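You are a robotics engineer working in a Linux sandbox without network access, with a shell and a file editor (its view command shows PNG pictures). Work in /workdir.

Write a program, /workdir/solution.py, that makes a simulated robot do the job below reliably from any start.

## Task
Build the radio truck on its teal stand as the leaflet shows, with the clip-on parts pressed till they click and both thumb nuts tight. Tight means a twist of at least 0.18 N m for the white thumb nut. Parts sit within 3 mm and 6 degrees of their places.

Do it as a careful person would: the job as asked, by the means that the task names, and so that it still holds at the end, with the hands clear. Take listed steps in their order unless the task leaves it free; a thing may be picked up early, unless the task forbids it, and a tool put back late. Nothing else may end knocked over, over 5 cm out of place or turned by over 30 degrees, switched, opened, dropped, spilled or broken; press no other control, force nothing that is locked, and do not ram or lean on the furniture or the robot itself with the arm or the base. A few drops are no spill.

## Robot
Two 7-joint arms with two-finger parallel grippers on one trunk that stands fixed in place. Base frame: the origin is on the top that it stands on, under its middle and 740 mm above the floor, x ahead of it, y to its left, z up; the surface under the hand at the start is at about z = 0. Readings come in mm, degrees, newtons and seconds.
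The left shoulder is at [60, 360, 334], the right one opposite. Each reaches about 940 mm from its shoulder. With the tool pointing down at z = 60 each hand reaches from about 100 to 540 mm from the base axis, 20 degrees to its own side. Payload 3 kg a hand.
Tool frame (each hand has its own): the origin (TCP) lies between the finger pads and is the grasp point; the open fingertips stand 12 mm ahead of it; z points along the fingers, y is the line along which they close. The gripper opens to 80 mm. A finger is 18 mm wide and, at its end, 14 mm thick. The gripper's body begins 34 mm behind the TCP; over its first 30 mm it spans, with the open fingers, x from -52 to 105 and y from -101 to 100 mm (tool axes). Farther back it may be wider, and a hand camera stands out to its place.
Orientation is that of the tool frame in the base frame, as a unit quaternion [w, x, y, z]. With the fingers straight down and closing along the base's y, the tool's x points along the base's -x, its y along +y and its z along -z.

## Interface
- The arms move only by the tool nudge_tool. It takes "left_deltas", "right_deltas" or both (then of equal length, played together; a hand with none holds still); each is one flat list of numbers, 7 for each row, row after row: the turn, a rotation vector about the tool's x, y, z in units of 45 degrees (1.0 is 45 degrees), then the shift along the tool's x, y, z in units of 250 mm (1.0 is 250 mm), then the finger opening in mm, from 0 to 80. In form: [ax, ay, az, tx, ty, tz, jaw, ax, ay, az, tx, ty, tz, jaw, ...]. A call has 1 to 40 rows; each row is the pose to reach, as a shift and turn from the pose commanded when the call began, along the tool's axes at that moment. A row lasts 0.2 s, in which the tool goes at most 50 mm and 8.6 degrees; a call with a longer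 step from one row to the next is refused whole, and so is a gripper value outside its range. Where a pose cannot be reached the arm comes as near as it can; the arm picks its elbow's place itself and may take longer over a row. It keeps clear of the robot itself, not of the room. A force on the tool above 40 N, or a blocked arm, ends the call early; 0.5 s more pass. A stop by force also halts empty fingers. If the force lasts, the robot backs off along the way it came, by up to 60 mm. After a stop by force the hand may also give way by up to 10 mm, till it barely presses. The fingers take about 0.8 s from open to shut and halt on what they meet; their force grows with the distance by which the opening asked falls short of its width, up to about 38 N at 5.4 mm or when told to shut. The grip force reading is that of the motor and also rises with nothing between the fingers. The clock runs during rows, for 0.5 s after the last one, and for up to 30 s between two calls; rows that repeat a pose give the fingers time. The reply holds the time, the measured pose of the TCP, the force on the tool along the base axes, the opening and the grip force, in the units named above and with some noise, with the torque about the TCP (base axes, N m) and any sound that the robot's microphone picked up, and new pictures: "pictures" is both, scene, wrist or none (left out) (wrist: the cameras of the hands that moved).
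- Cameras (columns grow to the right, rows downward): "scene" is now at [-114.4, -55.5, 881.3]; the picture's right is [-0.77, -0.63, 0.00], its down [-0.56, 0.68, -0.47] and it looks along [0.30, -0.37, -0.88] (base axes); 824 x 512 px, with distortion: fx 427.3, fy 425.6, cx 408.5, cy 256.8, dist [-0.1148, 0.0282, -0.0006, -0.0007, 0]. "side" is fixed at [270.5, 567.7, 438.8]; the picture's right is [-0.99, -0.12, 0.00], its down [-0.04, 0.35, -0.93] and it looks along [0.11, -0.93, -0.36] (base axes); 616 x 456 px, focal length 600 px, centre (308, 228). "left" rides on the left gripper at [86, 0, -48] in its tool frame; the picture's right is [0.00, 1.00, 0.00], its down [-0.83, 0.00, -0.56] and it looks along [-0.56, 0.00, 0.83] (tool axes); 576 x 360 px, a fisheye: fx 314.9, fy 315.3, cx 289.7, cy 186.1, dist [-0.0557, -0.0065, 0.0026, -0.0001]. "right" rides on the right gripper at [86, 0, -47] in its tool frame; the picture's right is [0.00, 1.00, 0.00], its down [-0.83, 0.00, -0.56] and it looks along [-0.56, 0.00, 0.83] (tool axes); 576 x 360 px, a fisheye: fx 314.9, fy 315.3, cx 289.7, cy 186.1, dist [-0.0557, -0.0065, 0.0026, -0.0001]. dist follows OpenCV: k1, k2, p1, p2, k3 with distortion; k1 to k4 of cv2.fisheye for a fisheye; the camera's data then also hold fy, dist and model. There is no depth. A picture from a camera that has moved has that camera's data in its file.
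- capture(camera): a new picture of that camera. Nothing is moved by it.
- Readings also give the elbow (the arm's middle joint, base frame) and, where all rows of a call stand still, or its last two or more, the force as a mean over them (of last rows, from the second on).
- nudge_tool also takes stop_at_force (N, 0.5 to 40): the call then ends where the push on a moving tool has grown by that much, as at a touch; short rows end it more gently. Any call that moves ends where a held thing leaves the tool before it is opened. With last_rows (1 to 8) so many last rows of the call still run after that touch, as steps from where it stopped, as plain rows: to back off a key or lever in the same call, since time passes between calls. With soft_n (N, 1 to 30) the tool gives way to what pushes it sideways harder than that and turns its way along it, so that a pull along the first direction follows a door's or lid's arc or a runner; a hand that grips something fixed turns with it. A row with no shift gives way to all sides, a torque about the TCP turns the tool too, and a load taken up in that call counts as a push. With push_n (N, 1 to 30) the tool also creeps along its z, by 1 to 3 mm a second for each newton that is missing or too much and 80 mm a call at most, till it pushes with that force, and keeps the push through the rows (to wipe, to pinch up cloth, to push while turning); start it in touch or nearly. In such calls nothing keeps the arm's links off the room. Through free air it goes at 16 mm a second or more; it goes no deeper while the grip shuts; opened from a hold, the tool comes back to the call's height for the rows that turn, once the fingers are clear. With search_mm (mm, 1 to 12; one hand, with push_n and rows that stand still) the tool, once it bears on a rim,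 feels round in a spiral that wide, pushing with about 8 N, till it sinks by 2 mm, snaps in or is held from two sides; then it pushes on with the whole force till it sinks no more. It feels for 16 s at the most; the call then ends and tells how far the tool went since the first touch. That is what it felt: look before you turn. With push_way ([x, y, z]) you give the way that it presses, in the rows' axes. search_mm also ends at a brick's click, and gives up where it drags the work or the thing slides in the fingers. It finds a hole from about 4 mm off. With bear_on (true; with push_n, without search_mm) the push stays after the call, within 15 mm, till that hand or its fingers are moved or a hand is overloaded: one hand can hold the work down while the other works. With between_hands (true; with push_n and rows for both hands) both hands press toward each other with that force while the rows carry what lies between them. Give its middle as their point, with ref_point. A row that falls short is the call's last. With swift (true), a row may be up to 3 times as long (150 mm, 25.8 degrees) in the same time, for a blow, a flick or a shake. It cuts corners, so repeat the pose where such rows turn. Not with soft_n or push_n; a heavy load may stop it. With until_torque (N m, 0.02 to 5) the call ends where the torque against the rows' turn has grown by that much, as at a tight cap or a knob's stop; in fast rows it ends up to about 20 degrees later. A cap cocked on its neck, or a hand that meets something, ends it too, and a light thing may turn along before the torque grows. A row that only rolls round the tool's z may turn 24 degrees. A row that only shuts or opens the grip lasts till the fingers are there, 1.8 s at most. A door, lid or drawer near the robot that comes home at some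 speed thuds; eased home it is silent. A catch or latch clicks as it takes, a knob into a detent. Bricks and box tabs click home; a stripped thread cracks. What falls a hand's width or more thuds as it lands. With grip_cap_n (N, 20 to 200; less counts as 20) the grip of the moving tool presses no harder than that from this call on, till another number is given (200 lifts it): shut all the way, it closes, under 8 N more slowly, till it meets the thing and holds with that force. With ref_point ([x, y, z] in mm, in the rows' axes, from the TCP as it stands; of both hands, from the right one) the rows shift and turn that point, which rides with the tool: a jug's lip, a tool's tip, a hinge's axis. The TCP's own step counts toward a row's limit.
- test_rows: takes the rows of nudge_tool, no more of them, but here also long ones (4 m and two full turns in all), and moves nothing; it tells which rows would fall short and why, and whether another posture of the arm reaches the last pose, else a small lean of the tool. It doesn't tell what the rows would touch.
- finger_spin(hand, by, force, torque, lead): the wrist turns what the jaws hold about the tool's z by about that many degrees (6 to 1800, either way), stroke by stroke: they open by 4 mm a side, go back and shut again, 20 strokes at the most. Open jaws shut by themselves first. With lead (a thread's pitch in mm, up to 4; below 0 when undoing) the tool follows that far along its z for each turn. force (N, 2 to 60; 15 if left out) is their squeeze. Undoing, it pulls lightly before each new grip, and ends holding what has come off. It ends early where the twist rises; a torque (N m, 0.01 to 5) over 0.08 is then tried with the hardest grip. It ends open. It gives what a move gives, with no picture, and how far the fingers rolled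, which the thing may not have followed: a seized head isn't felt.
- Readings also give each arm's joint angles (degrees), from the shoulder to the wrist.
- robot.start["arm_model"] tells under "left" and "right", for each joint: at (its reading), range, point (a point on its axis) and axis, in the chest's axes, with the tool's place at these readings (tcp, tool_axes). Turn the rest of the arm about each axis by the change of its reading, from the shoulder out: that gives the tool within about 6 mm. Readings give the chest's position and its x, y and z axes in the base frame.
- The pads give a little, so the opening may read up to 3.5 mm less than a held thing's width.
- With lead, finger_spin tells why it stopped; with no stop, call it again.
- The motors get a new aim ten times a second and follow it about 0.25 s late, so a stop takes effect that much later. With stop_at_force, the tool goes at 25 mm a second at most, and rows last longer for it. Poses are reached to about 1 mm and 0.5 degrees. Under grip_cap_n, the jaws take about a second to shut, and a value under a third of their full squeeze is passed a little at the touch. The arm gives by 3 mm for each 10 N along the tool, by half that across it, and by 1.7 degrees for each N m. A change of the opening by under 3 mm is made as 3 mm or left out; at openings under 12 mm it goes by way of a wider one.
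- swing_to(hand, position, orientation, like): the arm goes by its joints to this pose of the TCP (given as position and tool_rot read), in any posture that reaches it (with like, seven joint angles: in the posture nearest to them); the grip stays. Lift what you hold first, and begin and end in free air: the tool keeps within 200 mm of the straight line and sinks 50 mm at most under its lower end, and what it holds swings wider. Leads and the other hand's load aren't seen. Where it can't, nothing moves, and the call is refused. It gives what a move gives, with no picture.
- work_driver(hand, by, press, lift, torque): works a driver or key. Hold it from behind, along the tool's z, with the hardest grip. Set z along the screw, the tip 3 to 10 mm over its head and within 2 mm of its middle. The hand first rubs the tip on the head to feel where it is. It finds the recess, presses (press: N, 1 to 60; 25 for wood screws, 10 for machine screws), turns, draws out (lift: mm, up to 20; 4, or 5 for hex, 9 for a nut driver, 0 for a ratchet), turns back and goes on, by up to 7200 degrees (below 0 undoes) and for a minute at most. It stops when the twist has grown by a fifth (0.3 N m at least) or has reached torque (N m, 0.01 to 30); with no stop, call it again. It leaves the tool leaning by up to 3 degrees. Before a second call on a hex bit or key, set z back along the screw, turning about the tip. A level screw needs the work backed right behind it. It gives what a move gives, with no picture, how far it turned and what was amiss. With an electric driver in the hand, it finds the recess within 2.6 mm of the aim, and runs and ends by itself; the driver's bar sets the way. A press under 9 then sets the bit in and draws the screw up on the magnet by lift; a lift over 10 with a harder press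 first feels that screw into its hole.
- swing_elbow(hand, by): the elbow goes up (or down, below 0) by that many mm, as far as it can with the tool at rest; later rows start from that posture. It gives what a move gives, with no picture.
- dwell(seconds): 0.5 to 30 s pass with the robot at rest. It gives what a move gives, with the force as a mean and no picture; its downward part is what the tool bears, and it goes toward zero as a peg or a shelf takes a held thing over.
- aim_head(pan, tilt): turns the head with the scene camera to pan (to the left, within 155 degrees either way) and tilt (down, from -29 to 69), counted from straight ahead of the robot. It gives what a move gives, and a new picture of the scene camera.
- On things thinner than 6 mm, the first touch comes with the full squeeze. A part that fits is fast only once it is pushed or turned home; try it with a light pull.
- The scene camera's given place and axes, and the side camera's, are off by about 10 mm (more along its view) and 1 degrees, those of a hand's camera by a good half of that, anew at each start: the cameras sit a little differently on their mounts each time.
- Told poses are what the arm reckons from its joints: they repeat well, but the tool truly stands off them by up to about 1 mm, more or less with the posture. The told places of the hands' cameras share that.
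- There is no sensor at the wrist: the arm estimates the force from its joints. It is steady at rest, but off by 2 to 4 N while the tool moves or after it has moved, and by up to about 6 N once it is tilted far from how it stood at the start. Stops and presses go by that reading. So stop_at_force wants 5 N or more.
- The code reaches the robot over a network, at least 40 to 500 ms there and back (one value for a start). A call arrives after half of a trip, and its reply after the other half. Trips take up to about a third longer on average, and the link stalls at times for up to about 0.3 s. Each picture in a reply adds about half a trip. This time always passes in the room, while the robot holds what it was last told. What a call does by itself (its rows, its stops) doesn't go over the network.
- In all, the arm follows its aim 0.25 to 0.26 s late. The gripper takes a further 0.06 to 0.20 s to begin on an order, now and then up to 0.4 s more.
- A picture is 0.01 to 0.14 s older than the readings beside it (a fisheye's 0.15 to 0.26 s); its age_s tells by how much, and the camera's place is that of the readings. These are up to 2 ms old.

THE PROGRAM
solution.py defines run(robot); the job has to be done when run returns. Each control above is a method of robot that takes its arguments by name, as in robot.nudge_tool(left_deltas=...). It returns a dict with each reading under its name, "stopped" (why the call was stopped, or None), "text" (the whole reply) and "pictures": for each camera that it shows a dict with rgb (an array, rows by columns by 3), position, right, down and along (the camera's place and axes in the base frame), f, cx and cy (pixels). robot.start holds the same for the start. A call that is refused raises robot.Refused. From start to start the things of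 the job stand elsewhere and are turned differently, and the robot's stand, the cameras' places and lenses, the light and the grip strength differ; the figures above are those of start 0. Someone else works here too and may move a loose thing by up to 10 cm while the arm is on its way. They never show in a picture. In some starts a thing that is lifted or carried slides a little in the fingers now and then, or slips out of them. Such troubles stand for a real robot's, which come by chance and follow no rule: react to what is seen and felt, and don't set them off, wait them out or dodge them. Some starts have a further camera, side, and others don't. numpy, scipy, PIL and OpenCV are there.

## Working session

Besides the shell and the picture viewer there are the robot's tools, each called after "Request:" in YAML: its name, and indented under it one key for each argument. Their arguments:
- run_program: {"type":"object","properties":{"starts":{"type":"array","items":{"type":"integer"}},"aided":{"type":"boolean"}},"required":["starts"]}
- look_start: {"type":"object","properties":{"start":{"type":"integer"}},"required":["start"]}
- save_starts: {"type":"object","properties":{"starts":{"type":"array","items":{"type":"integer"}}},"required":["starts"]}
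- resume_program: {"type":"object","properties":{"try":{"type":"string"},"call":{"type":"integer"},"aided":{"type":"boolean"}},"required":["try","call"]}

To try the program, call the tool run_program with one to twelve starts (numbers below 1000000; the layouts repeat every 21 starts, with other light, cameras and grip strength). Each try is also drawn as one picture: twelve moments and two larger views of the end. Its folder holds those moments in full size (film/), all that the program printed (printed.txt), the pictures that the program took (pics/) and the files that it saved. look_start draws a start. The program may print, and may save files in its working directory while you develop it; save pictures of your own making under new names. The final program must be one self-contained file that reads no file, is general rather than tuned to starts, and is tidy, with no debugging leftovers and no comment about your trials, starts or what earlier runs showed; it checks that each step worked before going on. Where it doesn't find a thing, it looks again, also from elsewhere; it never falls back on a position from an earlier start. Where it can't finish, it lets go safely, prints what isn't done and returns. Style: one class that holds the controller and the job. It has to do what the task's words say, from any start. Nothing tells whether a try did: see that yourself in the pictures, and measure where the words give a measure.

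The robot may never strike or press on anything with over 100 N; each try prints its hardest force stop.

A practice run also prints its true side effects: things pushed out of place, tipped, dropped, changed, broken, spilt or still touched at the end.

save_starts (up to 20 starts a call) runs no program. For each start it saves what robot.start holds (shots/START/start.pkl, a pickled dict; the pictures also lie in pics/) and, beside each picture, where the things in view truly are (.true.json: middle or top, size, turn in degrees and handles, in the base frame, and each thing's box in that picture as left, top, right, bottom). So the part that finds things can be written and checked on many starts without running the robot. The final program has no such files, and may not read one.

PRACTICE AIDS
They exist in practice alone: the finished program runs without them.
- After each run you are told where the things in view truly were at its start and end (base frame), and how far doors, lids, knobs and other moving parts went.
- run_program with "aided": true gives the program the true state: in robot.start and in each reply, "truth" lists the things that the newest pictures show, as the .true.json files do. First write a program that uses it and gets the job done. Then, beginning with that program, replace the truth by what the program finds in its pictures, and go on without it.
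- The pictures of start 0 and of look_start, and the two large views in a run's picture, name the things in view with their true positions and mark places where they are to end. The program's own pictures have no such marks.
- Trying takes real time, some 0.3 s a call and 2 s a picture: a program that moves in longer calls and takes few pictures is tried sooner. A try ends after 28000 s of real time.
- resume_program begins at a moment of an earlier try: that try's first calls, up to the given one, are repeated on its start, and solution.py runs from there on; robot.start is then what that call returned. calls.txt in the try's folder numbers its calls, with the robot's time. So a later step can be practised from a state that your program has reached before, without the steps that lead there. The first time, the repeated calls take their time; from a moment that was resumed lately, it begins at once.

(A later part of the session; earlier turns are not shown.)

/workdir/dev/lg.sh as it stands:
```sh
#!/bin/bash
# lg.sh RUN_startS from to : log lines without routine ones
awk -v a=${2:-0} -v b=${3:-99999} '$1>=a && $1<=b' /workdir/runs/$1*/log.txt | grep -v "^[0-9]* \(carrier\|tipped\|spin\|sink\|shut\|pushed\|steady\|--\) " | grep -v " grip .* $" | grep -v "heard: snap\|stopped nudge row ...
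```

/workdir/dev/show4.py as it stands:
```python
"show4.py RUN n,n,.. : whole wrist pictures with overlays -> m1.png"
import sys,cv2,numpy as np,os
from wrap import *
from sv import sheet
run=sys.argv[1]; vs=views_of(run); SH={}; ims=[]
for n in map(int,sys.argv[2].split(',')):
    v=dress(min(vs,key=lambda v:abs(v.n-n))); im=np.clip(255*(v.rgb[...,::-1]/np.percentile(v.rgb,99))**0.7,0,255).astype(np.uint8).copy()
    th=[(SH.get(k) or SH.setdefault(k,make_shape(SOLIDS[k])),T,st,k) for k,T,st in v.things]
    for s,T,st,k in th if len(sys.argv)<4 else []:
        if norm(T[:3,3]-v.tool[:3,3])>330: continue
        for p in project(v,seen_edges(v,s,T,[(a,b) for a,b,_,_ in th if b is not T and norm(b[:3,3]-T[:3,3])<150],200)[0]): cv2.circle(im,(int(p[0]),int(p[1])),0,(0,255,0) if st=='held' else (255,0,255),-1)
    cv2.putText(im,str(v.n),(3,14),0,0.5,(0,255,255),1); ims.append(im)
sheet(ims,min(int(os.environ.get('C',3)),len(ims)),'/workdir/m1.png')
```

```bash
cd /workdir/dev; C=3 ../py show4.py 076_start127 1081,1105,1108,1110,1115,1119,1218,1221,1230 2>&1 | tail -3; awk '$1>=1042 && $1<=1120' ../runs/076_start127/log.txt | cut -c1-150 | head -40
```

```text
1042 -- beacon 1 1623s
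1042 == beacon right 0.56 [0 0 15 0 0 180] 8.00 4.00 [0 0]
1047 place beacon 0.92 [0.6 0.7 -0.1 0.0 0.0 0.1] 1
1049 place beacon 0.90 [0.2 0.2 -0.2 0.0 0.1 -0.2] 2
1051 shut 14.00 14.60 40.10 [0.2 -0.2 0.3 -0.1 0.0 -0.2]
1056   SLIP  []
1081 found beacon 1.27 [433.4 -41.0 7.8] [-0.0 0.0 1.0]
1081 seek beacon 10 []
1081 -- beacon 2 1658s
1081 == beacon right 1.01 [-4 0 17 -37 0 176] 8.00 4.00 [24 24]
1085 place beacon 0.72 [1.3 2.9 -0.0 -0.0 -0.0 -0.0] 1
1087 place beacon 0.57 [0.1 0.3 -0.0 0.0 -0.0 0.1] 2
1089 shut 18.40 14.60 40.50 [-0.0 -0.0 -0.3 0.0 0.1 -0.0]
1102 place beacon 0.73 [-0.8 -0.4 -0.1 -0.0 -0.0 0.1] 4
1102 -- beacon 3 1676s
1102 == beacon right 1.06 [-4 0 17 -37 0 176] 8.00 4.00 [24 24]
1105 place beacon 0.87 [0.2 1.1 0.0 -0.0 -0.0 0.0] 5
1107 place beacon 0.73 [0.0 0.1 0.1 -0.0 -0.0 0.1] 6
1109 shut 14.00 14.60 40.00 [-0.0 0.1 0.3 0.2 -0.1 -0.2]
1115 same beacon 1 
1115 carrier [1.5 0.0 0.1 -0.0 0.1 0.0] 0.60 273
1117 carrier [1.3 -0.1 0.0 -0.1 0.2 -0.0] 0.61 516
1119 carrier [1.4 -0.0 -0.2 -0.1 0.2 -0.0] 0.60 736
```

View /workdir/m1.png

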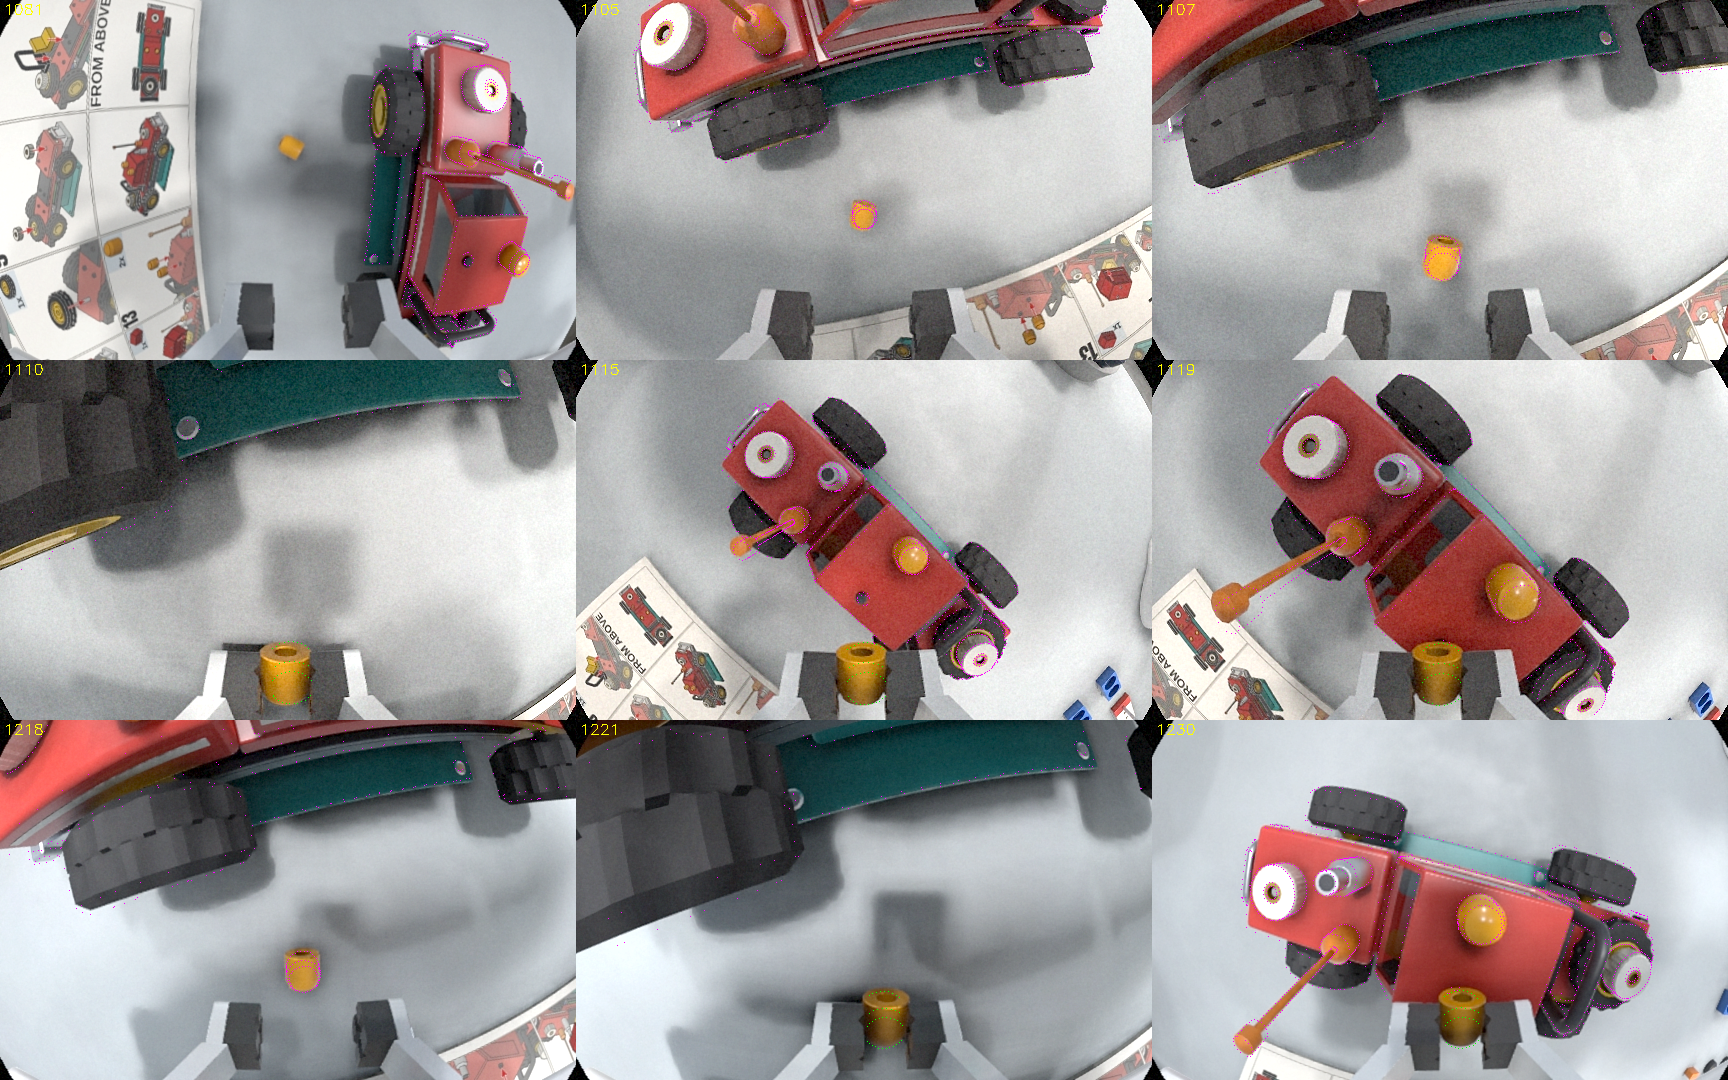

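```bash
cd /workdir; cat src/55_find.py; W=160 dev/lg.sh 076_start127 1725 1900
```

```text
    # ------------------------------------------------------------ keeping track of the parts

    def open_table(self, chart, border):
        points = np.dstack([chart.grid, np.full(chart.seen.shape, 5)])
        free = depths(self.easel, points.reshape(-1, 3)).min(1).reshape(chart.seen.shape) > 0
        return free & (points[..., 1] > self.wall - 10) & (points[..., 1] < border)

    def listed(self, places, kind, frame):
        """Whether this place of a part is among the (kind, frame) pairs."""
        shape = self.kit[kind]
        return any(each == kind and norm(apply(place - frame, shape.middle)) < 4
                   and min(apart(place, turned)[1] for turned in frame @ shape.symmetries) < 15 for each, place in places)

    def doubt(self, kind, frame, earlier):
        """How much speaks against a find: it reaches into the leaflet, has been looked for there in vain, has another side up
        than before, or the earlier pictures show it there already although no such part lay there."""
        shape = self.kit[kind]
        middle = apply(frame, shape.middle)
        if (depths(self.easel, apply(frame, shape.skin[::3])).min(1) < -4).mean() > 0.15:
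            return 1
        if self.listed(self.phantoms, kind, frame):
            return 0.5
        ups = [part.frame[2, :3] for part in self.parts if part.kind == kind and part.state == "lost" and part.frame is not None]
        turned = 0.12 * all(((frame @ shape.symmetries)[:, 2, :3] @ up).max() < 0.9 for up in ups) - 0.04 if ups else 0
        if any(each is shape and norm(apply(place, shape.middle) - middle) < 25 for each, place in self.first_places):
            return turned
        return turned + max(0, support(best_views(earlier, middle, 4), shape, frame, self.first_places)[0] - 0.12) * 2

    def assign(self, chart, views, border, tumbled, earlier=()):
        """Gives the lost parts the places at which the chart shows them."""
        kinds, allowed = [part.kind for part in self.parts if part.state == "lost"], self.open_table(chart, border)
        for kind, frame, merit in find_parts(chart, views, self.kit, kinds, self.things(), allowed, tumbled,
                                             lambda kind, frame: self.doubt(kind, frame, earlier)):
            part = next(part for part in self.parts if part.kind == kind and part.state == "lost")
            if tumbled or merit < 0.8:
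                self.note("found", kind, merit, apply(frame, part.shape.middle), frame[2, :3])
            part.frame, part.state = frame, "loose"
            part.views = best_views(views, apply(frame, part.shape.middle), 5)
        self.sort_axles()

    def sort_axles(self):
        """Swaps the axles' places if the gear is seen on the one taken for the plain one."""
        geared, plain = axles = [part for part in self.parts if part.kind in AXLES]
        if geared.state == plain.state == "loose":
            frames = [right_way(axle.views, geared.shape, axle.frame, self.things(axle)) for axle in axles]
            gears = [mark_support(axle.views, geared.shape, frame, self.things(axle)) for axle, frame in zip(axles, frames)]
            self.note("gears", gears)
            if gears[1] > gears[0] + 0.2:
                plain.frame, geared.frame = frames
                plain.views, geared.views = geared.views, plain.views

    def take_stock(self):
        """Finds the wall, the leaflets and the parts."""
        views = self.look_round()
        x, y = self.stand.frame[:2, 3]
        chart = make_map(views, (-30, y - 620), (x + 340, y + 470))
        self.set_room(find_wall(chart, y - 450) or self.wall, find_easels(chart, x + 150) or [(x + 170, -1500, 1500)], self.border)
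        for step, (kind, carrier, place) in enumerate(STEPS):
            carrier = next(part for part in self.parts + [self.stand] if part.kind == carrier)
            self.parts.append(Record(kind=kind, shape=self.kit[kind], carrier=carrier, seat=shift(*place), step=step,
                                     state="lost", home=False, frame=None, tries=0, vouched=False))
        self.assign(chart, views, self.border - 15, False)
        self.first_views, self.first_places = views, self.things()

    def seek(self, part):
        """Looks for a lost part round where it was last seen, then all over the table. Tells whether it was found."""
        if part.frame is not None and part.carrier.state == "fitted" and apart(part.frame, self.seat_frame(part))[0] < 90:
            self.inspect(part, [])
        whole = np.array([-30, self.wall - 60]), np.array([self.stand.frame[0, 3] + 340, self.border + 220])
        areas = [(*whole, 340), (*whole, 260)]
        if part.frame is not None:
            middle = apply(part.frame, part.shape.middle)[:2]
            areas.insert(0, (middle - 125 - part.shape.radius, middle + 125 + part.shape.radius, 250))
        for low, high, distance in areas:
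            if part.state != "lost":
                break
            cells, views = self.table_cells(low, high), []
            wanted = np.full(len(cells), 3.5)
            for arm in self.by_reach((low + high) / 2):
                if np.maximum(wanted, 0).sum() > 0.3 * len(cells):
                    views += self.survey(arm, cells, wanted, distance)
            self.review(views)
            self.assign(make_map(views, low, high, self.truck()), views, self.border + 220, True,
                        self.first_views if distance != 260 and part.frame is not None else ())
            self.note("seek", part.kind, len(views), [each.kind for each in self.parts if each.state == "lost"])
        if part.state == "lost":
            self.phantoms = [(kind, frame) for kind, frame in self.phantoms if kind != part.kind]
        return part.state != "lost"

    def review(self, views):
        """Counts those loose parts as lost that the pictures should show and do not."""
        for part in self.parts:
            near = part.state == "loose" and best_views(views, apply(part.frame, part.shape.middle), 4)
            if near and support(near, part.shape, part.frame, self.things(part))[1] > 60:
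                merit = merit_of(near, part.shape, settle(near, part.shape, part.frame, self.things(part)), self.things(part))
                if merit < 0.5:
                    self.note("review", part.kind, merit)
                if merit < 0.28:
                    part.state = "lost"

    def check_place(self, part, views):
        """Refits a loose part to new pictures. Tells whether it still lies about where it was thought to; else it is lost.

        A single picture has to show it well if it was just put there, and counts for nothing against a place found twice."""
        others, single = self.things(part), len(views) == 1
        least = (0.5 if single and not part.views else 0.4) - 0.1 * bool(part.shape.gleam)
        if support(views, part.shape, part.frame, others)[1] < 15:
            return True
        frame = pin_down(views, part.shape, part.frame, others, 6, 0.04)
        merit = merit_of(views, part.shape, frame, others)
        if merit_of(part.views, part.shape, frame, others) > merit_of(part.views, part.shape, part.frame, others) - 0.25:
            views = part.views[-6:] + views
            frame = pin_down(views, part.shape, frame, others, 1.5, 0.02)
        self.note("place", part.kind, merit, untwist(inv(part.frame) @ frame), len(views))
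        if merit < least and not (single and self.listed(self.missed, part.kind, part.frame)):
            part.state = "lost"
            (self.missed if single else self.phantoms).append((part.kind, part.frame))
            return False
        frame = right_way(views, part.shape, frame, others, part.frame[2, :3])
        part.frame, part.views = min(frame @ part.shape.symmetries, key=lambda each: apart(each, part.frame)[1]), views
        return True

    def check_grip(self, arm, knocked=False):
        """Takes a picture, and follows the held part if it has slid in the fingers, by its weight or by a knock."""
        part, view = arm.load, self.look(arm)
        slide = track(view, part.marks, 30 if knocked else 5, self.truck())
        if not np.allclose(slide, np.eye(4)):
            self.note("SLID", untwist(slide)[[0, 2, 4]])
        part.grip = part.grip @ inv(slide)
        part.marks = imprint(view, part.shape, view.tool @ inv(part.grip), self.truck())
        view.blockers.append((part.shape, view.tool @ inv(part.grip)))
        return view

    def locate(self, part, views):
        """The frame of the part's carrier as the pictures show it and all that is clipped to it, and how sure that is."""
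        carrier = part.carrier
        group = [carrier] + [each for each in self.parts if each.home and each.carrier is carrier and each.kind in CLIPPED]
        members = [(each.shape, each.seat if each is not carrier else np.eye(4)) for each in group]
        frame, sure = pin_group(views, members, shift(*np.mean([view.offset for view in views], 0)) @ carrier.frame, self.things(*group))
        self.note("carrier", untwist(inv(carrier.frame) @ frame), sure, support(views, carrier.shape, frame, self.things(carrier))[1])
        return frame, sure

    def sight(self, part, arm, views):
        """The seat to aim at: its place from the pictures, its height as known. None if the truck seems to be gone.

        Also follows the truck's play on the stand's pins, and the arm's own offset."""
        carrier, (frame, sure) = part.carrier, self.locate(part, views)
        if sure > 0.3:
            arm.offset = (arm.offset + (frame - carrier.frame)[:3, 3] * [1, 1, 0]) / 2
        if sure > 0.3 and carrier.kind in ("chassis", "body"):
            turning = self.stand.frame @ turn("z", 0.3 * untwist(inv(carrier.frame) @ frame)[5]) @ inv(self.stand.frame)
            for each in self.parts:
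                each.frame = turning @ each.frame if each.state == "fitted" else each.frame
        share, count = support(views, carrier.shape, frame, self.things(carrier))
        if max(share, sure) < 0.17 and count > 200 and part.step and not part.vouched:
            self.suspect = part
            return None
        return shift(z=self.seat_frame(part)[2, 3] - (frame @ part.seat)[2, 3]) @ frame @ part.seat

    def check_truck(self):
        """Looks whether the truck still stands as it should. If not, its chassis is to be fitted again, with what is clipped to it."""
        chassis, part, self.suspect = self.parts[0], self.suspect, None
        self.inspect(chassis, [])
        part.vouched = chassis.home
        for each in self.parts[1:] if not chassis.home else ():
            if each.state == "fitted":
                each.home = each.home and each.kind in CLIPPED
                each.state = "riding" if each.home else "lost"

    def tipped(self, part, seat, view):
        """Whether the picture shows the truck tipped over the stand's edge toward the held part's seat."""
        correction, scores = seat @ inv(self.seat_frame(part)), []
        view.blockers.append((part.shape, view.tool @ inv(part.grip)))
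        angles = np.array([angle for angle in np.arange(-7.5, 8, 0.5) if angle * part.seat[0, 3] >= 0])
        for angle in angles:
            edge = self.stand.frame @ shift(42 * np.sign(angle), 0, 33)
            truck = [(shape, correction @ edge @ turn("y", angle) @ inv(edge) @ frame) for shape, frame in self.truck()]
            scores.append(sum(np.prod(support([view], *member, truck[:index] + truck[index + 1:], 0.4))
                              for index, member in enumerate(truck)))
        self.note("tipped", np.round(scores[::2]).astype(int).tolist())
        return np.max(scores, where=abs(angles) > 1.7, initial=0) > 1.2 * np.max(scores, where=abs(angles) < 1.2, initial=0) + 10

    def inspect(self, part, views):
        """Makes sure that a part is on its seat, from more sides if these pictures leave doubt.

        If it is not, it counts as loose where it is seen, or as lost; if the truck is not seen either, that is to be checked."""
        others, slack, sure = self.things(part), 8 if part.kind == "nut" else 5.5 if part.kind in CLIPPED else 3.5, 1
        for closely in (False, True):
            views = self.look_closely(part) if closely else views
            if not views:
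                continue
            place, sure = self.locate(part, views)
            seat = place @ part.seat
            frame, merit = find_near(views, part.shape, seat, others)
            play = np.clip(untwist(inv(seat) @ frame), -1.5, 1.5) * [1, 1, 0, 0, 0, 1] * (part.kind != "battery")
            out = depths(part.shape, apply(inv(seat @ twist(play)) @ frame, part.shape.corners)).min(1).max()
            self.note("inspect", part.kind, out, merit, untwist(inv(seat) @ frame))
            if out < slack and merit > (0.3 if closely else 0.4):
                part.frame, part.state = self.seat_frame(part), "fitted"
                part.home = part.home or part.kind not in CLIPPED + ("nut",)
                return
            part.frame, part.state, part.views = frame, "loose" if merit > 0.45 else "lost", views
        part.home = False
        if sure < 0.12 and part.step and not part.vouched:
            self.suspect = part
1730 put back
1739 shift beacon right 1.97 0.17 [415.00 -233.49]
1743 replan [4.06 0.37]
1743 shift beacon right 2.85 0.17 [415.00 -233.49]
1756 same beacon 1 
1761 == beacon left 0.17 [0 0 15 0 0 0] 8.00 4.00 [0 0]
1784 == beacon right 0.17 [0 0 15 0 0 0] 8.00 4.00 [0 0]
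1789 place beacon 0.47 [-3.8 -1.8 -0.0 -0.0 -0.0 0.0] 1
```

```bash
cd /workdir; sed -n 1,337p src/35_detect.py
```

```text
# ---------------------------------------------------------------- finding parts on the table

CELL = 1.5
LEVELS = np.array([0, 4, 8, 12, 16, 21, 27, 33, 41, 49, 55])
BINS, RIM = 12, 90
# Logarithms of red over green, blue over green and brightness over the table's, then how far each may stray.
PAINTS = {"black": (0.02, 0, -1.0, 0.12, 0.15, 0.45), "grey": (0, 0.04, -0.45, 0.1, 0.1, 0.35),
          "metal": (0, 0.02, 0, 0.1, 0.1, 0.5), "white": (0.04, -0.05, 0.3, 0.1, 0.1, 0.35),
          "red": (1.0, -0.08, -0.25, 0.45, 0.25, 0.7), "green": (-0.6, -0.45, -0.35, 0.35, 0.3, 0.7),
          "blue": (-0.3, 0.45, -0.35, 0.25, 0.3, 0.7), "yellow": (0.23, -1.0, -0.3, 0.17, 0.6, 0.8),
          "orange": (0.6, -0.65, -0.4, 0.3, 0.45, 0.7), "amber": (0.5, -1.0, -0.2, 0.25, 0.55, 0.7),
          "brass": (0.17, -0.35, -0.3, 0.14, 0.3, 0.6), "teal": (-0.7, 0, -0.2, 0.45, 0.15, 0.7)}
GLINT = BINS + len(PAINTS)
# Large and plainly coloured parts are found first, so that small grey ones are not mistaken for bits of them.
FINDING_ORDER = ("body", "chassis", "cab", "geared axle", "plain axle", "spare wheel", "roll bar", "battery", "receiver",
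                 "seat", "nut", "aerial", "beacon", "bumper", "bull bar", "motor", "exhaust")
UNSTEADY = ("roll bar", "bull bar", "exhaust")


def hues(colours):
    red, green, blue = np.moveaxis(colours, -1, 0)
    return np.log(np.stack([red / green, blue / green, (red + green + blue) / 3], -1))


def likeness(features, paints):
    return 1 / (1 + (((features - paints[..., :3]) / paints[..., 3:]) ** 2).sum(-1) ** 2)


def in_sight(view, points, others):
    """The indices of the points that the picture shows past the fingers and the (shape, frame) pairs."""
    shown = np.flatnonzero(in_picture(view, project(view, points)))
    for blocker in [*view.blockers, *others]:
        shown = shown[~hidden(*blocker, points[shown], view.frame[:3, 3])]
    return shown


def hues_at(view, points):
    return hues((sample(smoothed(view.image), project(view, points)) + 2) / view.grey)


def mark_support(views, shape, frame, others):
    """Whether the pictures show the shape's marks (up to 1), their places without them (down to -1), or neither (0)."""
    values = []
    for view in views:
        for *patches, difference in shape.marks:
            patches = [apply(frame, points) for points in patches]
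            patches = [points[in_sight(view, points, [(shape, frame), *others])] for points in patches]
            if min(map(len, patches)) > 3:
                on, beside = (hues_at(view, points).mean(0) for points in patches)
                values.append(np.clip((on - beside) @ difference / np.square(difference).sum() - 1, -1, 1))
    return sum(values) / (len(values) + 2)


def right_way(views, shape, frame, others, up=(0, 0, 1)):
    """Of the frame and its look-alike, the one that the marks speak for; in doubt, the one that has this side up."""
    return max((frame, frame @ shape.look_alike), key=lambda each: mark_support(views, shape, each, others) + 0.15 * each[2, :3] @ up)


def paint_support(views, shape, frame, others=()):
    """How well the pictures show each of the shape's paints where it should be, set off from what is round it (0 to 1)."""
    spots, marks = apply(frame, shape.spots), []
    ring = spins("z", 24)[:, :3, 0] * (shape.radius + 4)
    for view in views:
        shown = in_sight(view, spots, [(shape, frame), *others])
        if len(shown):
            inside, outside = hues_at(view, spots[shown]), hues_at(view, apply(frame, shape.middle) + ring @ view.frame[:3, :3].T)
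            paints = np.array(list(PAINTS.values()))[shape.paints[shown]] * [1, 1, 1, 1.2, 1.2, 2]
            contrast = norm(inside - np.clip(inside, *np.percentile(outside, (30, 70), 0)), axis=1) / 0.1 - 0.2
            marks += zip(shape.paints[shown], likeness(inside, paints) * np.clip(np.maximum(contrast, norm(inside, axis=1) / 0.4 - 1), 0, 1))
    paints, values = np.reshape(marks, (-1, 2)).T
    counts = np.bincount(paints.astype(int))
    weights = np.minimum(counts, 8) / np.maximum(counts, 1)
    return float(weights[paints.astype(int)] @ values / max(1, weights @ counts))


def merit_of(views, shape, frame, others):
    return support(views, shape, frame, others)[0] + 0.5 * paint_support(views, shape, frame, others)


def make_map(views, low, high, screens=()):
    """Stacks the views into colours and level edges of the space over a patch of the table, as far as no screen hides it."""
    grid = np.mgrid[low[0]:high[0]:CELL, low[1]:high[1]:CELL].transpose(1, 2, 0)
    sums = np.zeros((len(LEVELS),) + grid.shape[:2] + (6,), np.float32)
    for view in views:
        eye = view.frame[:3, 3]
        coarse = np.dstack([grid[::4, ::4], np.full(grid[::4, ::4].shape[:2], 10)])
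        distance, pixels = norm(coarse - eye, axis=2), project(view, coarse)
        weight = in_picture(view, pixels, 8) * np.clip(3 * eye[2] / distance - 1.6, 0, 1) * (250 / np.maximum(distance, 200))
        for shape, frame in [*view.blockers, *screens]:
            weight[weight > 0] *= ~hidden(shape, frame, coarse[weight > 0], eye)
        weight = cv2.blur(cv2.erode(weight.astype(np.float32), np.ones((3, 3))), (3, 3))
        if weight.sum() < 10:
            continue
        left, top, width, height = cv2.boundingRect((weight > 0).astype(np.uint8))
        inner = np.s_[top:top + height, left:left + width]
        fine = np.mgrid[0:4 * height - 3, 0:4 * width - 3][::-1].transpose(1, 2, 0) / 4
        weight = sample(weight[inner], fine)[..., None]
        for level, height in enumerate(LEVELS):
            pixels = sample(project(view, coarse[inner] + [0, 0, height - 10]).astype(np.float32), fine)
            image = sample(smoothed(view.image), pixels) * (100 / view.grey)
            layer = np.dstack([image, edge_field(image), np.ones_like(weight)]) * weight * in_picture(view, pixels)[..., None]
            sums[level, 4 * top:4 * top + len(fine), 4 * left:4 * left + fine.shape[1]] += layer
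    colours, edges, seen = sums[..., :3], sums[..., 3:5], sums[2, ..., 5]
    for layer in sums:
        layer[..., :3] = (layer[..., :3] + 1) / (layer[..., 5:] + 0.01) + 2
        layer[..., 3:5] /= layer[..., 5:] + 0.3
    ground = cv2.resize(colours[0].mean(2), None, fx=0.25, fy=0.25, interpolation=cv2.INTER_AREA)
    ground = cv2.medianBlur(np.clip(ground, 0, 255).astype(np.uint8), 7)
    ground = cv2.blur(cv2.morphologyEx(ground, cv2.MORPH_CLOSE, np.ones((13, 13))), (5, 5))
    colours /= cv2.resize(ground, grid.shape[1::-1])[..., None] + np.float32(1)
    return Record(low=np.array(low[:2], float), grid=grid, colours=colours, edges=edges, seen=seen)


def evidence(chart):
    """Per level, how well each cell bears out an edge of each direction and each paint (0 to 100), with a rim round it."""
    angles = 2 * np.pi * np.arange(BINS) / BINS
    stack = np.zeros((len(LEVELS), GLINT + 1) + tuple(np.add(chart.seen.shape, 2 * RIM)), np.int8)
    for layers, colours, edges in zip(stack[..., RIM:-RIM, RIM:-RIM], chart.colours, chart.edges):
        edges = cv2.GaussianBlur(edges, (0, 0), 0.7)
        for layer, angle in zip(layers, angles):
            layer[:] = 100 * (edges[..., 1] * np.sin(angle) - edges[..., 0] * np.cos(angle))
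        features = hues(colours)
        for layer, paint in zip(layers[BINS:], PAINTS.values()):
            layer[:] = 100 * likeness(features, np.float32(paint))
        ridge = features[..., 2] - cv2.GaussianBlur(features[..., 2], (0, 0), 4)
        layers[GLINT] = np.clip(np.minimum(ridge, features[..., 2] + 0.02) * 8, -1, 1.2) * layers[BINS + list(PAINTS).index("metal")]
        layers[BINS + list(PAINTS).index("metal")] *= abs(features[..., 2]) > 0.09
    return stack


def offsets(stack, points, layers):
    """Places in the flattened stack of points given from the chart's corner."""
    cells = (points[:, :2] / CELL).round().astype(int) + RIM
    return np.array([abs(points[:, 2:] - LEVELS).argmin(1), layers, *cells.T]).T @ stack.strides


def scan(stack, cells, template, turns):
    """For each cell, a template's best score over the given turns, and that turn."""
    scores, flat = [], stack.ravel()
    for angle in turns:
        frame = turn("z", angle)
        bins = ((template.angles + angle) * BINS / 180).round().astype(int) % BINS
        edges, spots = offsets(stack, apply(frame, template.edges), bins), offsets(stack, apply(frame, template.spots), template.paints)
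        edges, spots = (np.array([flat[start:].take(cells) for start in starts]).mean(0, np.float32) for starts in (edges, spots))
        scores.append(edges + 0.4 * spots)
    return np.max(scores, 0) / 100, np.array(turns)[np.argmax(scores, 0)]


def proposals(chart, stack, busy, shape, templates, count):
    """The best scoring frames of a shape by each of the templates, among the busy cells of the chart."""
    paint, size = BINS + np.bincount(shape.paints).argmax(), int(shape.radius / CELL / 1.5) | 1
    share = cv2.blur(stack[1:8, paint, RIM:-RIM, RIM:-RIM].max(0).astype(np.float32), (size, size))
    busy = busy & (cv2.dilate(share, np.ones((size, size))) > (-1 if shape.gleam else 15))
    cells, places, found = np.argwhere(busy) @ stack.strides[2:], chart.grid[busy], []
    for template in templates if len(cells) else ():
        scores, turns = scan(stack, cells, template, template.turns)
        for _ in range(count):
            best = scores.argmax()
            found.append((scores[best], shift(*places[best]) @ turn("z", turns[best]) @ template.pose))
            scores[norm(places - places[best], axis=1) < 7] = -1
    return sorted(found, key=lambda each: -each[0])


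def footprint(chart, shape, frame, margin):
    mask = np.zeros(chart.seen.shape, np.uint8)
    cells = ((apply(frame, shape.skin)[:, :2] - chart.low) / CELL).round().astype(int)
    mask[tuple(cells[((cells >= 0) & (cells < mask.shape)).all(1)].T)] = 1
    return cv2.distanceTransform(1 - mask, cv2.DIST_L2, 3) <= margin / CELL


def overlap(shape, frame, others):
    """The largest share of a shape that lies well inside one of the others."""
    points = apply(frame, shape.skin[::3])
    return max([(depths(other, apply(inv(place), points)).min(1) < -1.5).mean() for other, place in others
                if norm(apply(place, other.middle) - apply(frame, shape.middle)) < other.radius + shape.radius] + [0])


def settle(views, shape, frame, others):
    """Fits a resting shape to the pictures; where it leans on one of the others, it may be raised and tilted."""
    middle = shift(*apply(frame, shape.middle))
    members = [(shape, inv(middle) @ frame)]
    flat = shift(z=-apply(frame, shape.corners)[:, 2].min()) @ frame
    leans = overlap(shape, shift(z=-2) @ flat, others) > 0 or abs(flat[2, 3] - frame[2, 3]) > 2
    spread = (3, 3, 3, 5, 5, 4) if leans else (3, 3, 0.5, 0.4, 0.4, 4)
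    return fit(views, members, middle, spread, others) @ members[0][1]


def pin_down(views, shape, frame, others, span, loyalty=0):
    """The best fit of a resting shape near the frame, either way round; turning it round costs the loyalty."""
    middle = shift(*apply(frame, shape.middle))
    others = [(other, place) for other, place in others
              if norm(apply(place, other.middle) - middle[:3, 3]) < other.radius + shape.radius + 70]
    upright = shape.symmetries[:, :3, :3] @ frame[2, :3] @ frame[2, :3] > 0.98
    step = min(6, 150 / shape.radius)
    turns = [(0,)] if upright.sum() > 2 else [(angle - step, angle, angle + step) for angle in (0, 180)[:3 - upright.sum()]]
    options = [frame] + [search(views, shape, frame, span, np.outer(each, (0, 0, 1)), others) for each in turns]
    options = [settle(views, shape, option, others) for option in options]
    return max(options, key=lambda option: merit_of(views, shape, option, others) - loyalty * apart(option, frame)[1] / 180)


def find_near(views, shape, seat, others):
    """The frame of a part that should be on its seat but may be askew, and the merit of that fit."""
    turns = np.mgrid[-2:3, -2:3, -1:2].reshape(3, -1).T * min(12, 400 / shape.radius) @ seat[:3, :3].T
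    options = [seat] + [search(views[-1:], shape, seat, 9, each, others) for each in (turns, [(0, 0, 180)])]
    options = [fit(views, [(shape, np.eye(4))], option, (2, 2, 2, 2, 2, 3), others) for option in options]
    merits = [merit_of(views, shape, option, others) + 0.08 * (option is options[0]) for option in options]
    return options[np.argmax(merits)], max(merits)


def find_parts(chart, views, kit, kinds, others, allowed, tumbled, doubt):
    """Yields (kind, frame, merit) for those of the kinds that the chart shows, given the (shape, frame) pairs known.

    Unless they may have tumbled, parts that stand firmly are only sought the right way up.
    doubt gives for a kind and a frame what is to be taken off its merit."""
    stack, others = evidence(chart), list(others)
    strength = cv2.dilate(cv2.blur(norm(chart.edges[1:7], axis=3).max(0), (5, 5)), np.ones((17, 17)))
    busy = allowed & (chart.seen > 0.1) & ((strength > 0.18) | (norm(hues(chart.colours[3]), axis=2) > 0.3))
    busy[1::2], busy[:, 1::2] = False, False
    for shape, frame in others:
        if shape is not kit["stand"]:
            busy &= ~footprint(chart, shape, frame, 3)
            stack[:, :, RIM:-RIM, RIM:-RIM] *= ~footprint(chart, shape, frame, 1)
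    for kind in sorted(kinds, key=FINDING_ORDER.index):
        shape, options = kit[kind], []
        templates = [each for each in shape.templates
                     if tumbled or each.pose[2, 2] > (-0.5 if kind in UNSTEADY else 0.99)]
        for score, frame in proposals(chart, stack, busy, shape, templates, 6)[:10]:
            near = best_views(views, apply(frame, shape.middle), 6)
            if near and score > 0.3:
                frame = settle(near, shape, frame, others)
                if overlap(shape, frame, others) < 0.03:
                    hidden_away = support(near, shape, frame, others)[1] < 40
                    options.append((merit_of(near, shape, frame, others) + 0.6 * score - 0.3 * hidden_away - doubt(kind, frame), frame))
        merit, frame = max(options, key=lambda each: each[0], default=(0, None))
        if merit > 0.62:
            near = best_views(views, apply(frame, shape.middle), 8)
            frame = right_way(near, shape, pin_down(near, shape, frame, others, shape.radius / 6), others)
            others.append((shape, frame))
            busy &= ~footprint(chart, shape, frame, 6)
            stack[:, :, RIM:-RIM, RIM:-RIM] *= ~footprint(chart, shape, frame, 2)
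            yield kind, frame, merit


def long_lines(chart, axis, length):
    """Where the chart has a long straight edge on the table whose normal is the given axis."""
    strength = np.maximum(chart.edges[0, ..., 0] * (2 * axis - 1), 0)
    strength = cv2.dilate(strength, np.ones((3, 1) if axis == 0 else (1, 3)))
    size = int(length / CELL) | 1
    return cv2.blur(strength, (size, 1) if axis == 0 else (1, size))


def find_wall(chart, nearest):
    """The y of the crease between the table and the wall on the right, or None."""
    ys = chart.grid[0, :, 1]
    seen = chart.seen > 0.3
    profile = (long_lines(chart, 1, 10) * seen).sum(0) / (seen.sum(0) + 60) * (ys < nearest)
    return ys[profile > 0.6 * profile.max()].max() + 3 if profile.max() > 0.25 else None


def find_easels(chart, nearest):
    """The foot's x and the span in y of each leaflet."""
    feature = np.log(chart.colours[0, ..., 0] / chart.colours[0, ..., 2])
    paper = cv2.blur(((feature > 0.07) & (feature < 0.35)).astype(np.float32), (21, 5))
    feet = (long_lines(chart, 0, 30) > 0.25) & (np.roll(paper, -5, 0) > 0.45) & (chart.grid[..., 0] > nearest)
    feet = cv2.morphologyEx(feet.astype(np.uint8), cv2.MORPH_CLOSE, np.ones((1, 41)))
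    count, labels = cv2.connectedComponents(feet)
    found = []
    for label in range(1, count):
        xs, ys = chart.grid[labels == label].T
        ends = ys.min() - 4, ys.max() + (4 if ys.max() < chart.grid[0, -1, 1] - 30 else 600)
        if np.ptp(ys) > (200 if ends[1] - ends[0] < 600 else 30):
            found.append((np.percentile(xs, 5), *ends))
    return found


def resting_poses(shape, symmetries):
    """The frames in which the shape rests on a table, with its middle over the origin; upright comes first."""
    points = shape.middle + np.mgrid[-11:12, -11:12, -11:12].reshape(3, -1).T * np.ptp(shape.corners, axis=0) / 23
    shape.centre = points[depths(shape, points).min(1) < 0].mean(0)
    planes = np.unique(ConvexHull(shape.corners).equations.round(4) + 0.0, axis=0)
    heights = -(planes[:, :3] @ shape.centre + planes[:, 3])
    feet = shape.centre + planes[:, :3] * heights[:, None]
    stable = (feet @ planes[:, :3].T + planes[:, 3]).max(1) < 0.02
    downs = []
    for down in sorted(planes[stable, :3], key=lambda way: round(way[2], 2) + abs(way[1]) / 10):
        if all((symmetries[:, :3, :3] @ down @ known).max() < 0.96 for known in downs):
            downs.append(unit(down * (abs(down) > 0.03)))
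    poses = []
    for down in downs:
        axis = np.cross(down, [0, 0, -1]) if abs(down[2]) < 0.9999 else np.array([0, 1, 0])
        pose = twist(np.r_[0, 0, 0, unit(axis) * np.degrees(np.arccos(np.clip(-down[2], -1, 1)))])
        poses.append(shift(*-apply(pose, shape.middle)[:2], -apply(pose, shape.corners)[:, 2].min()) @ pose)
    return poses


def make_template(shape, pose, dice):
    """The level edges and painted spots that a resting shape shows from above, and the turns that tell it apart."""
    eyes = [np.array([x, y, 300.0]) for x, y in ((0, 0), (150, 40), (-40, 150), (-150, -40), (40, -150))]
    points, tangents = map(np.vstack, zip(*(outline(shape, pose, eye) for eye in eyes)))
    level = dice.choice(np.flatnonzero((abs(tangents[:, 2]) < 0.6) & (points[:, 2] < LEVELS[-1] + 4)), 110)
    spots = apply(pose, shape.spots)
    shown = np.flatnonzero((sum(~hidden(shape, pose, spots, eye) for eye in eyes) >= 3) & (spots[:, 2] < LEVELS[-1] + 4))
    shown = shown[np.linspace(0, len(shown) - 1, 40).astype(int)]
    alike = (shape.symmetries[:, :3, :3] @ pose[2, :3] @ pose[2, :3] > 0.999).sum()
    span = norm(points[:, :2], axis=1).max()
    return Record(pose=pose, edges=points[level], angles=np.degrees(np.arctan2(tangents[level, 0], -tangents[level, 1])),
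                  spots=spots[shown], paints=BINS + shape.paints[shown],
                  turns=np.arange(0, 360 / alike, min(15, 190 / span)))


def make_kit():
    """The shape of each kind of part, with its symmetries and a template for each resting pose."""
    kit, dice = {}, np.random.default_rng(0)
    for kind, solids in SOLIDS.items():
        shape = kit[kind] = make_shape(solids)
        shape.symmetries, shape.gleam = SYMMETRIES[kind], make_shape(GLEAM) if kind == "exhaust" else None
        shape.look_alike, shape.marks = TELLTALES.get(kind, (np.eye(4), []))
        inside = depths(shape, shape.skin)
        colours = shape.colours[np.where(inside < 0.01, np.arange(len(solids)), -1).argmax(1)]
        groups = [dice.permutation(np.flatnonzero(colours == paint)) for paint in PAINTS]
        groups = [group[:int(6 * len(group) ** 0.5)] for group in groups]
        shape.spots, shape.paints = shape.skin[np.concatenate(groups)], np.repeat(range(len(PAINTS)), list(map(len, groups)))
        poses = [pose for pose in resting_poses(shape, shape.symmetries) if apply(pose, shape.centre)[2] < 45]
        shape.templates = [make_template(shape, pose, dice) for pose in poses if kind != "stand"]
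    for template in kit["exhaust"].templates:
        template.spots = apply(template.pose, np.linspace((0, 0, 3), (0, 0, 40), 20))
        template.paints = np.full(20, GLINT)
    return kit


def best_views(views, point, count):
    """The nearest views that have the point well inside their picture and in plain sight."""
    shown = [view for view in views if in_picture(view, project(view, point), 12)
             and not any(hidden(*blocker, point[None], view.frame[:3, 3])[0] for blocker in view.blockers)]
    return sorted(shown, key=lambda view: norm(view.frame[:3, 3] - point))[:count]
```

```bash
cd /workdir; grep -n "^def search" -A32 src/30_vision.py; grep -n "^def support" -A26 src/30_vision.py; cat dev/wrap.py | head -60; grep -h "found beacon" runs/0[5-7]*/log.txt | awk '{print $NF, $(NF-1), $(NF-2), $4}' | sort | uniq -c | sort -k2 | head -50
```

```text
176:def search(views, shape, frame, span, turns, others=(), step=1.5):
177-    """The best fitting frame among level shifts within the span and the given turns about the shape's middle."""
178-    line = np.arange(-span, span + 0.01, step)
179-    shifts = np.array([[x, y, 0] for x in line for y in line])
180-    middle = shift(*apply(frame, shape.middle))
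181-    best = -np.inf, frame
182-    for angles in turns:
183-        place = middle @ twist(np.r_[0, 0, 0, angles]) @ inv(middle) @ frame
184-        total = np.zeros(len(shifts))
185-        for view in views:
186-            points, tangents = seen_edges(view, shape, place, others, 220)
187-            if len(points):
188-                blur = round(0.9 * step * view.focal[0] / norm(middle[:3, 3] - view.frame[:3, 3])) / 2
189-                total += edge_support(view, points, tangents, blur, shifts).sum(1) / (len(points) + 20)
190-        if total.max() > best[0]:
191-            best = total.max(), shift(*shifts[total.argmax()]) @ place
192-    return best[1]
193-
194-
195-def pin_group(views, members, frame, others):
196-    """The frame within a few mm of this one that fits a level group of (shape, offset) members best, and how sure that is."""
197-    edges, shifts = group_edges(views, members, frame, others), np.mgrid[-4:4.1:0.5, -4:4.1:0.5, 0:1].reshape(3, -1).T
198-
199-    def merits(place, shifts, blur):
200-        total = sum(edge_support(view, apply(place, points), tangents @ place[:3, :3].T, blur, shifts).sum(1)
201-                    for view, points, tangents in edges)
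202-        strays = norm((shifts + place[:3, 3] - frame[:3, 3])[:, :2], axis=1) ** 2 + apart(place, frame)[1] ** 2
203-        return total / (sum(len(edge[1]) for edge in edges) + 40) - 0.008 * strays
204-
205-    yaws, options = np.arange(-1.4, 1.5, 0.7), []
206-    scores = np.array([merits(frame @ turn("z", yaw), shifts, 1.0) for yaw in yaws])
207-    for _ in range(4):
208-        yaw, best = np.unravel_index(scores.argmax(), scores.shape)
168:def support(views, shape, frame, others=(), slack=0):
169-    """The share of the shape's visible edges that the pictures bear out within the slack, and how many points that rests on."""
170-    shifts = slack * np.vstack([np.zeros(3), np.eye(3), -np.eye(3)])[:7 if slack else 1]
171-    values = [edge_support(view, *edges, shifts=shifts).max(0) for view in views
172-              for edges in [seen_edges(view, shape, frame, others, 400)] if len(edges[0])]
173-    return (float(np.concatenate(values).mean()), sum(map(len, values))) if values else (0.0, 0)
174-
175-
176-def search(views, shape, frame, span, turns, others=(), step=1.5):
177-    """The best fitting frame among level shifts within the span and the given turns about the shape's middle."""
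178-    line = np.arange(-span, span + 0.01, step)
179-    shifts = np.array([[x, y, 0] for x in line for y in line])
180-    middle = shift(*apply(frame, shape.middle))
181-    best = -np.inf, frame
182-    for angles in turns:
183-        place = middle @ twist(np.r_[0, 0, 0, angles]) @ inv(middle) @ frame
184-        total = np.zeros(len(shifts))
185-        for view in views:
186-            points, tangents = seen_edges(view, shape, place, others, 220)
187-            if len(points):
188-                blur = round(0.9 * step * view.focal[0] / norm(middle[:3, 3] - view.frame[:3, 3])) / 2
189-                total += edge_support(view, points, tangents, blur, shifts).sum(1) / (len(points) + 20)
190-        if total.max() > best[0]:
191-            best = total.max(), shift(*shifts[total.argmax()]) @ place
192-    return best[1]
193-
194-
"development wrapper: logs calls and pictures"
from sol import *
import pickle,time,traceback,copy,glob
np.set_printoptions(suppress=True,precision=2,linewidth=200)
def strip(v):
    return Record(**{k:x for k,x in vars(v).items() if k not in('smooth','fields','image')})
def dress(v):
    if v.rgb.ndim<3: v.rgb=cv2.imdecode(v.rgb,1)
    if not hasattr(v,'image'): v.image=(v.rgb.tobytes(),v.rgb.shape); v.rgb=np.frombuffer(v.image[0],np.uint8).reshape(v.image[1])
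    return v
def fmt(x):
    if isinstance(x,(float,np.floating)): return '%.2f'%x
    if isinstance(x,(tuple,list,np.ndarray)): return '['+' '.join(('%.1f'%y if len(x)>2 else fmt(y)) if isinstance(y,(float,np.floating)) else fmt(y) for y in x)+']'
    return str(x)
class Counting:
    def __init__(s,robot,b): s.__dict__.update(robot=robot,b=b)
    def __getattr__(s,name):
        x=getattr(s.robot,name)
        if name in('Refused','reply') or not callable(x): return x
        def f(**k):
            r=x(**k); s.b.n+=1; return r
        return f
class Dev(TruckBuilder):
    quiet=(); loud=False; pecks=[]
    def __init__(s,robot):
        s.t0=time.time(); s.n=0; s.trace=[]; s.truth=[]; s.views=[]
        if 'left' not in robot.start.get('pictures',{}) or 'right' not in robot.start['pictures']: robot.start['pictures']=pickle.load(open('/workdir/shots/0/start.pkl','rb'))['pictures']
        super().__init__(Counting(robot,s))
    def note(s,*a):
        if a[0]=='pecks': a=(a[0],s.pecks,*a[1:]); s.pecks=[]
        if a[0] not in s.quiet: s.log(s.n,*map(fmt,a))
    def peck(s,*a):
        h=super().peck(*a); s.pecks=s.pecks+[h]; return h
    def log(s,*a):
        if s.loud: print(*a)
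        else:
            with open('log.txt','a') as f: print(*a,file=f)
    def call(s,control,**k):
        try: r=super().call(control,**k)
        except InterruptedError:
            s.log(s.n,'  SLIP',(s.state['stopped'] or '')[:50],[l for l in s.state['text'].splitlines() if l.startswith('heard')]); raise
        if r['stopped']=='refused': s.log(s.n,'  refused',control,k.get('hand')); return r
        s.trace.append(control[0] if k.get('pictures','none')=='none' else 'P')
        if r.get('truth'): s.truth=r['truth']
        if r['stopped']: s.log(s.n,'  stopped',control[:5],r['stopped'][:95].replace('stopped in row','row').replace('the force on the tool changed by as much as was asked','touch').split(';')[0],*[fmt(s.force(a)) for a in s.arms if a.name+'_deltas' in k or k.get('hand')==a.name])
        for l in r['text'].splitlines():
            if l.startswith('heard'): s.log(s.n,'  ',l)
        return r
    def arrived(s,arm,goal):
        ok=super().arrived(arm,goal)
        if not ok and not s.state['stopped']: s.note('  short',arm.name,s.tool(arm)[:3,3],s.tool(arm)[:3,3]-goal[:3,3],apart(s.tool(arm),goal)[1],s.joints(arm).round().astype(int).tolist(),[l[l.find('('):][:90] for l in s.state['text'].splitlines() if 'short' in l or 'reach' in l][:1])
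        return ok
    def set_room(s,*a): s.room=a; super().set_room(*a)
    def look(s,arm):
        v=super().look(arm); v.hand=arm.name; v.n=s.n; w=strip(v); w.truth=s.truth; w.rgb=cv2.imencode('.png',np.ascontiguousarray(v.rgb))[1]
        w.things=[(p.kind,p.frame.copy() if p.state!='held' else s.tool([a for a in s.arms if a.load is p][0])@inv(p.grip),p.state) for p in s.parts+[s.stand] if p.state!='lost']
        with open('views.pkl','ab') as f: pickle.dump(w,f)
        return v
    def save(s):
        parts=[{k:(x if k!='views' else [v.n for v in x]) for k,x in vars(p).items() if k not in('shape','carrier','gripped')} for p in s.parts]
      1 -1.0] 0.0 [-0.0 1.13
      1 0.0] 0.0 [1.0 1.15
      1 1.0] -0.0 [-0.0 1.24
      1 1.0] -0.0 [-0.0 1.31
      1 1.0] -0.0 [-0.0 1.48
      1 1.0] -0.0 [0.0 1.42
      1 1.0] 0.0 [-0.0 1.27
      1 1.0] 0.0 [0.0 0.72
      1 1.0] 0.0 [0.0 1.35
```

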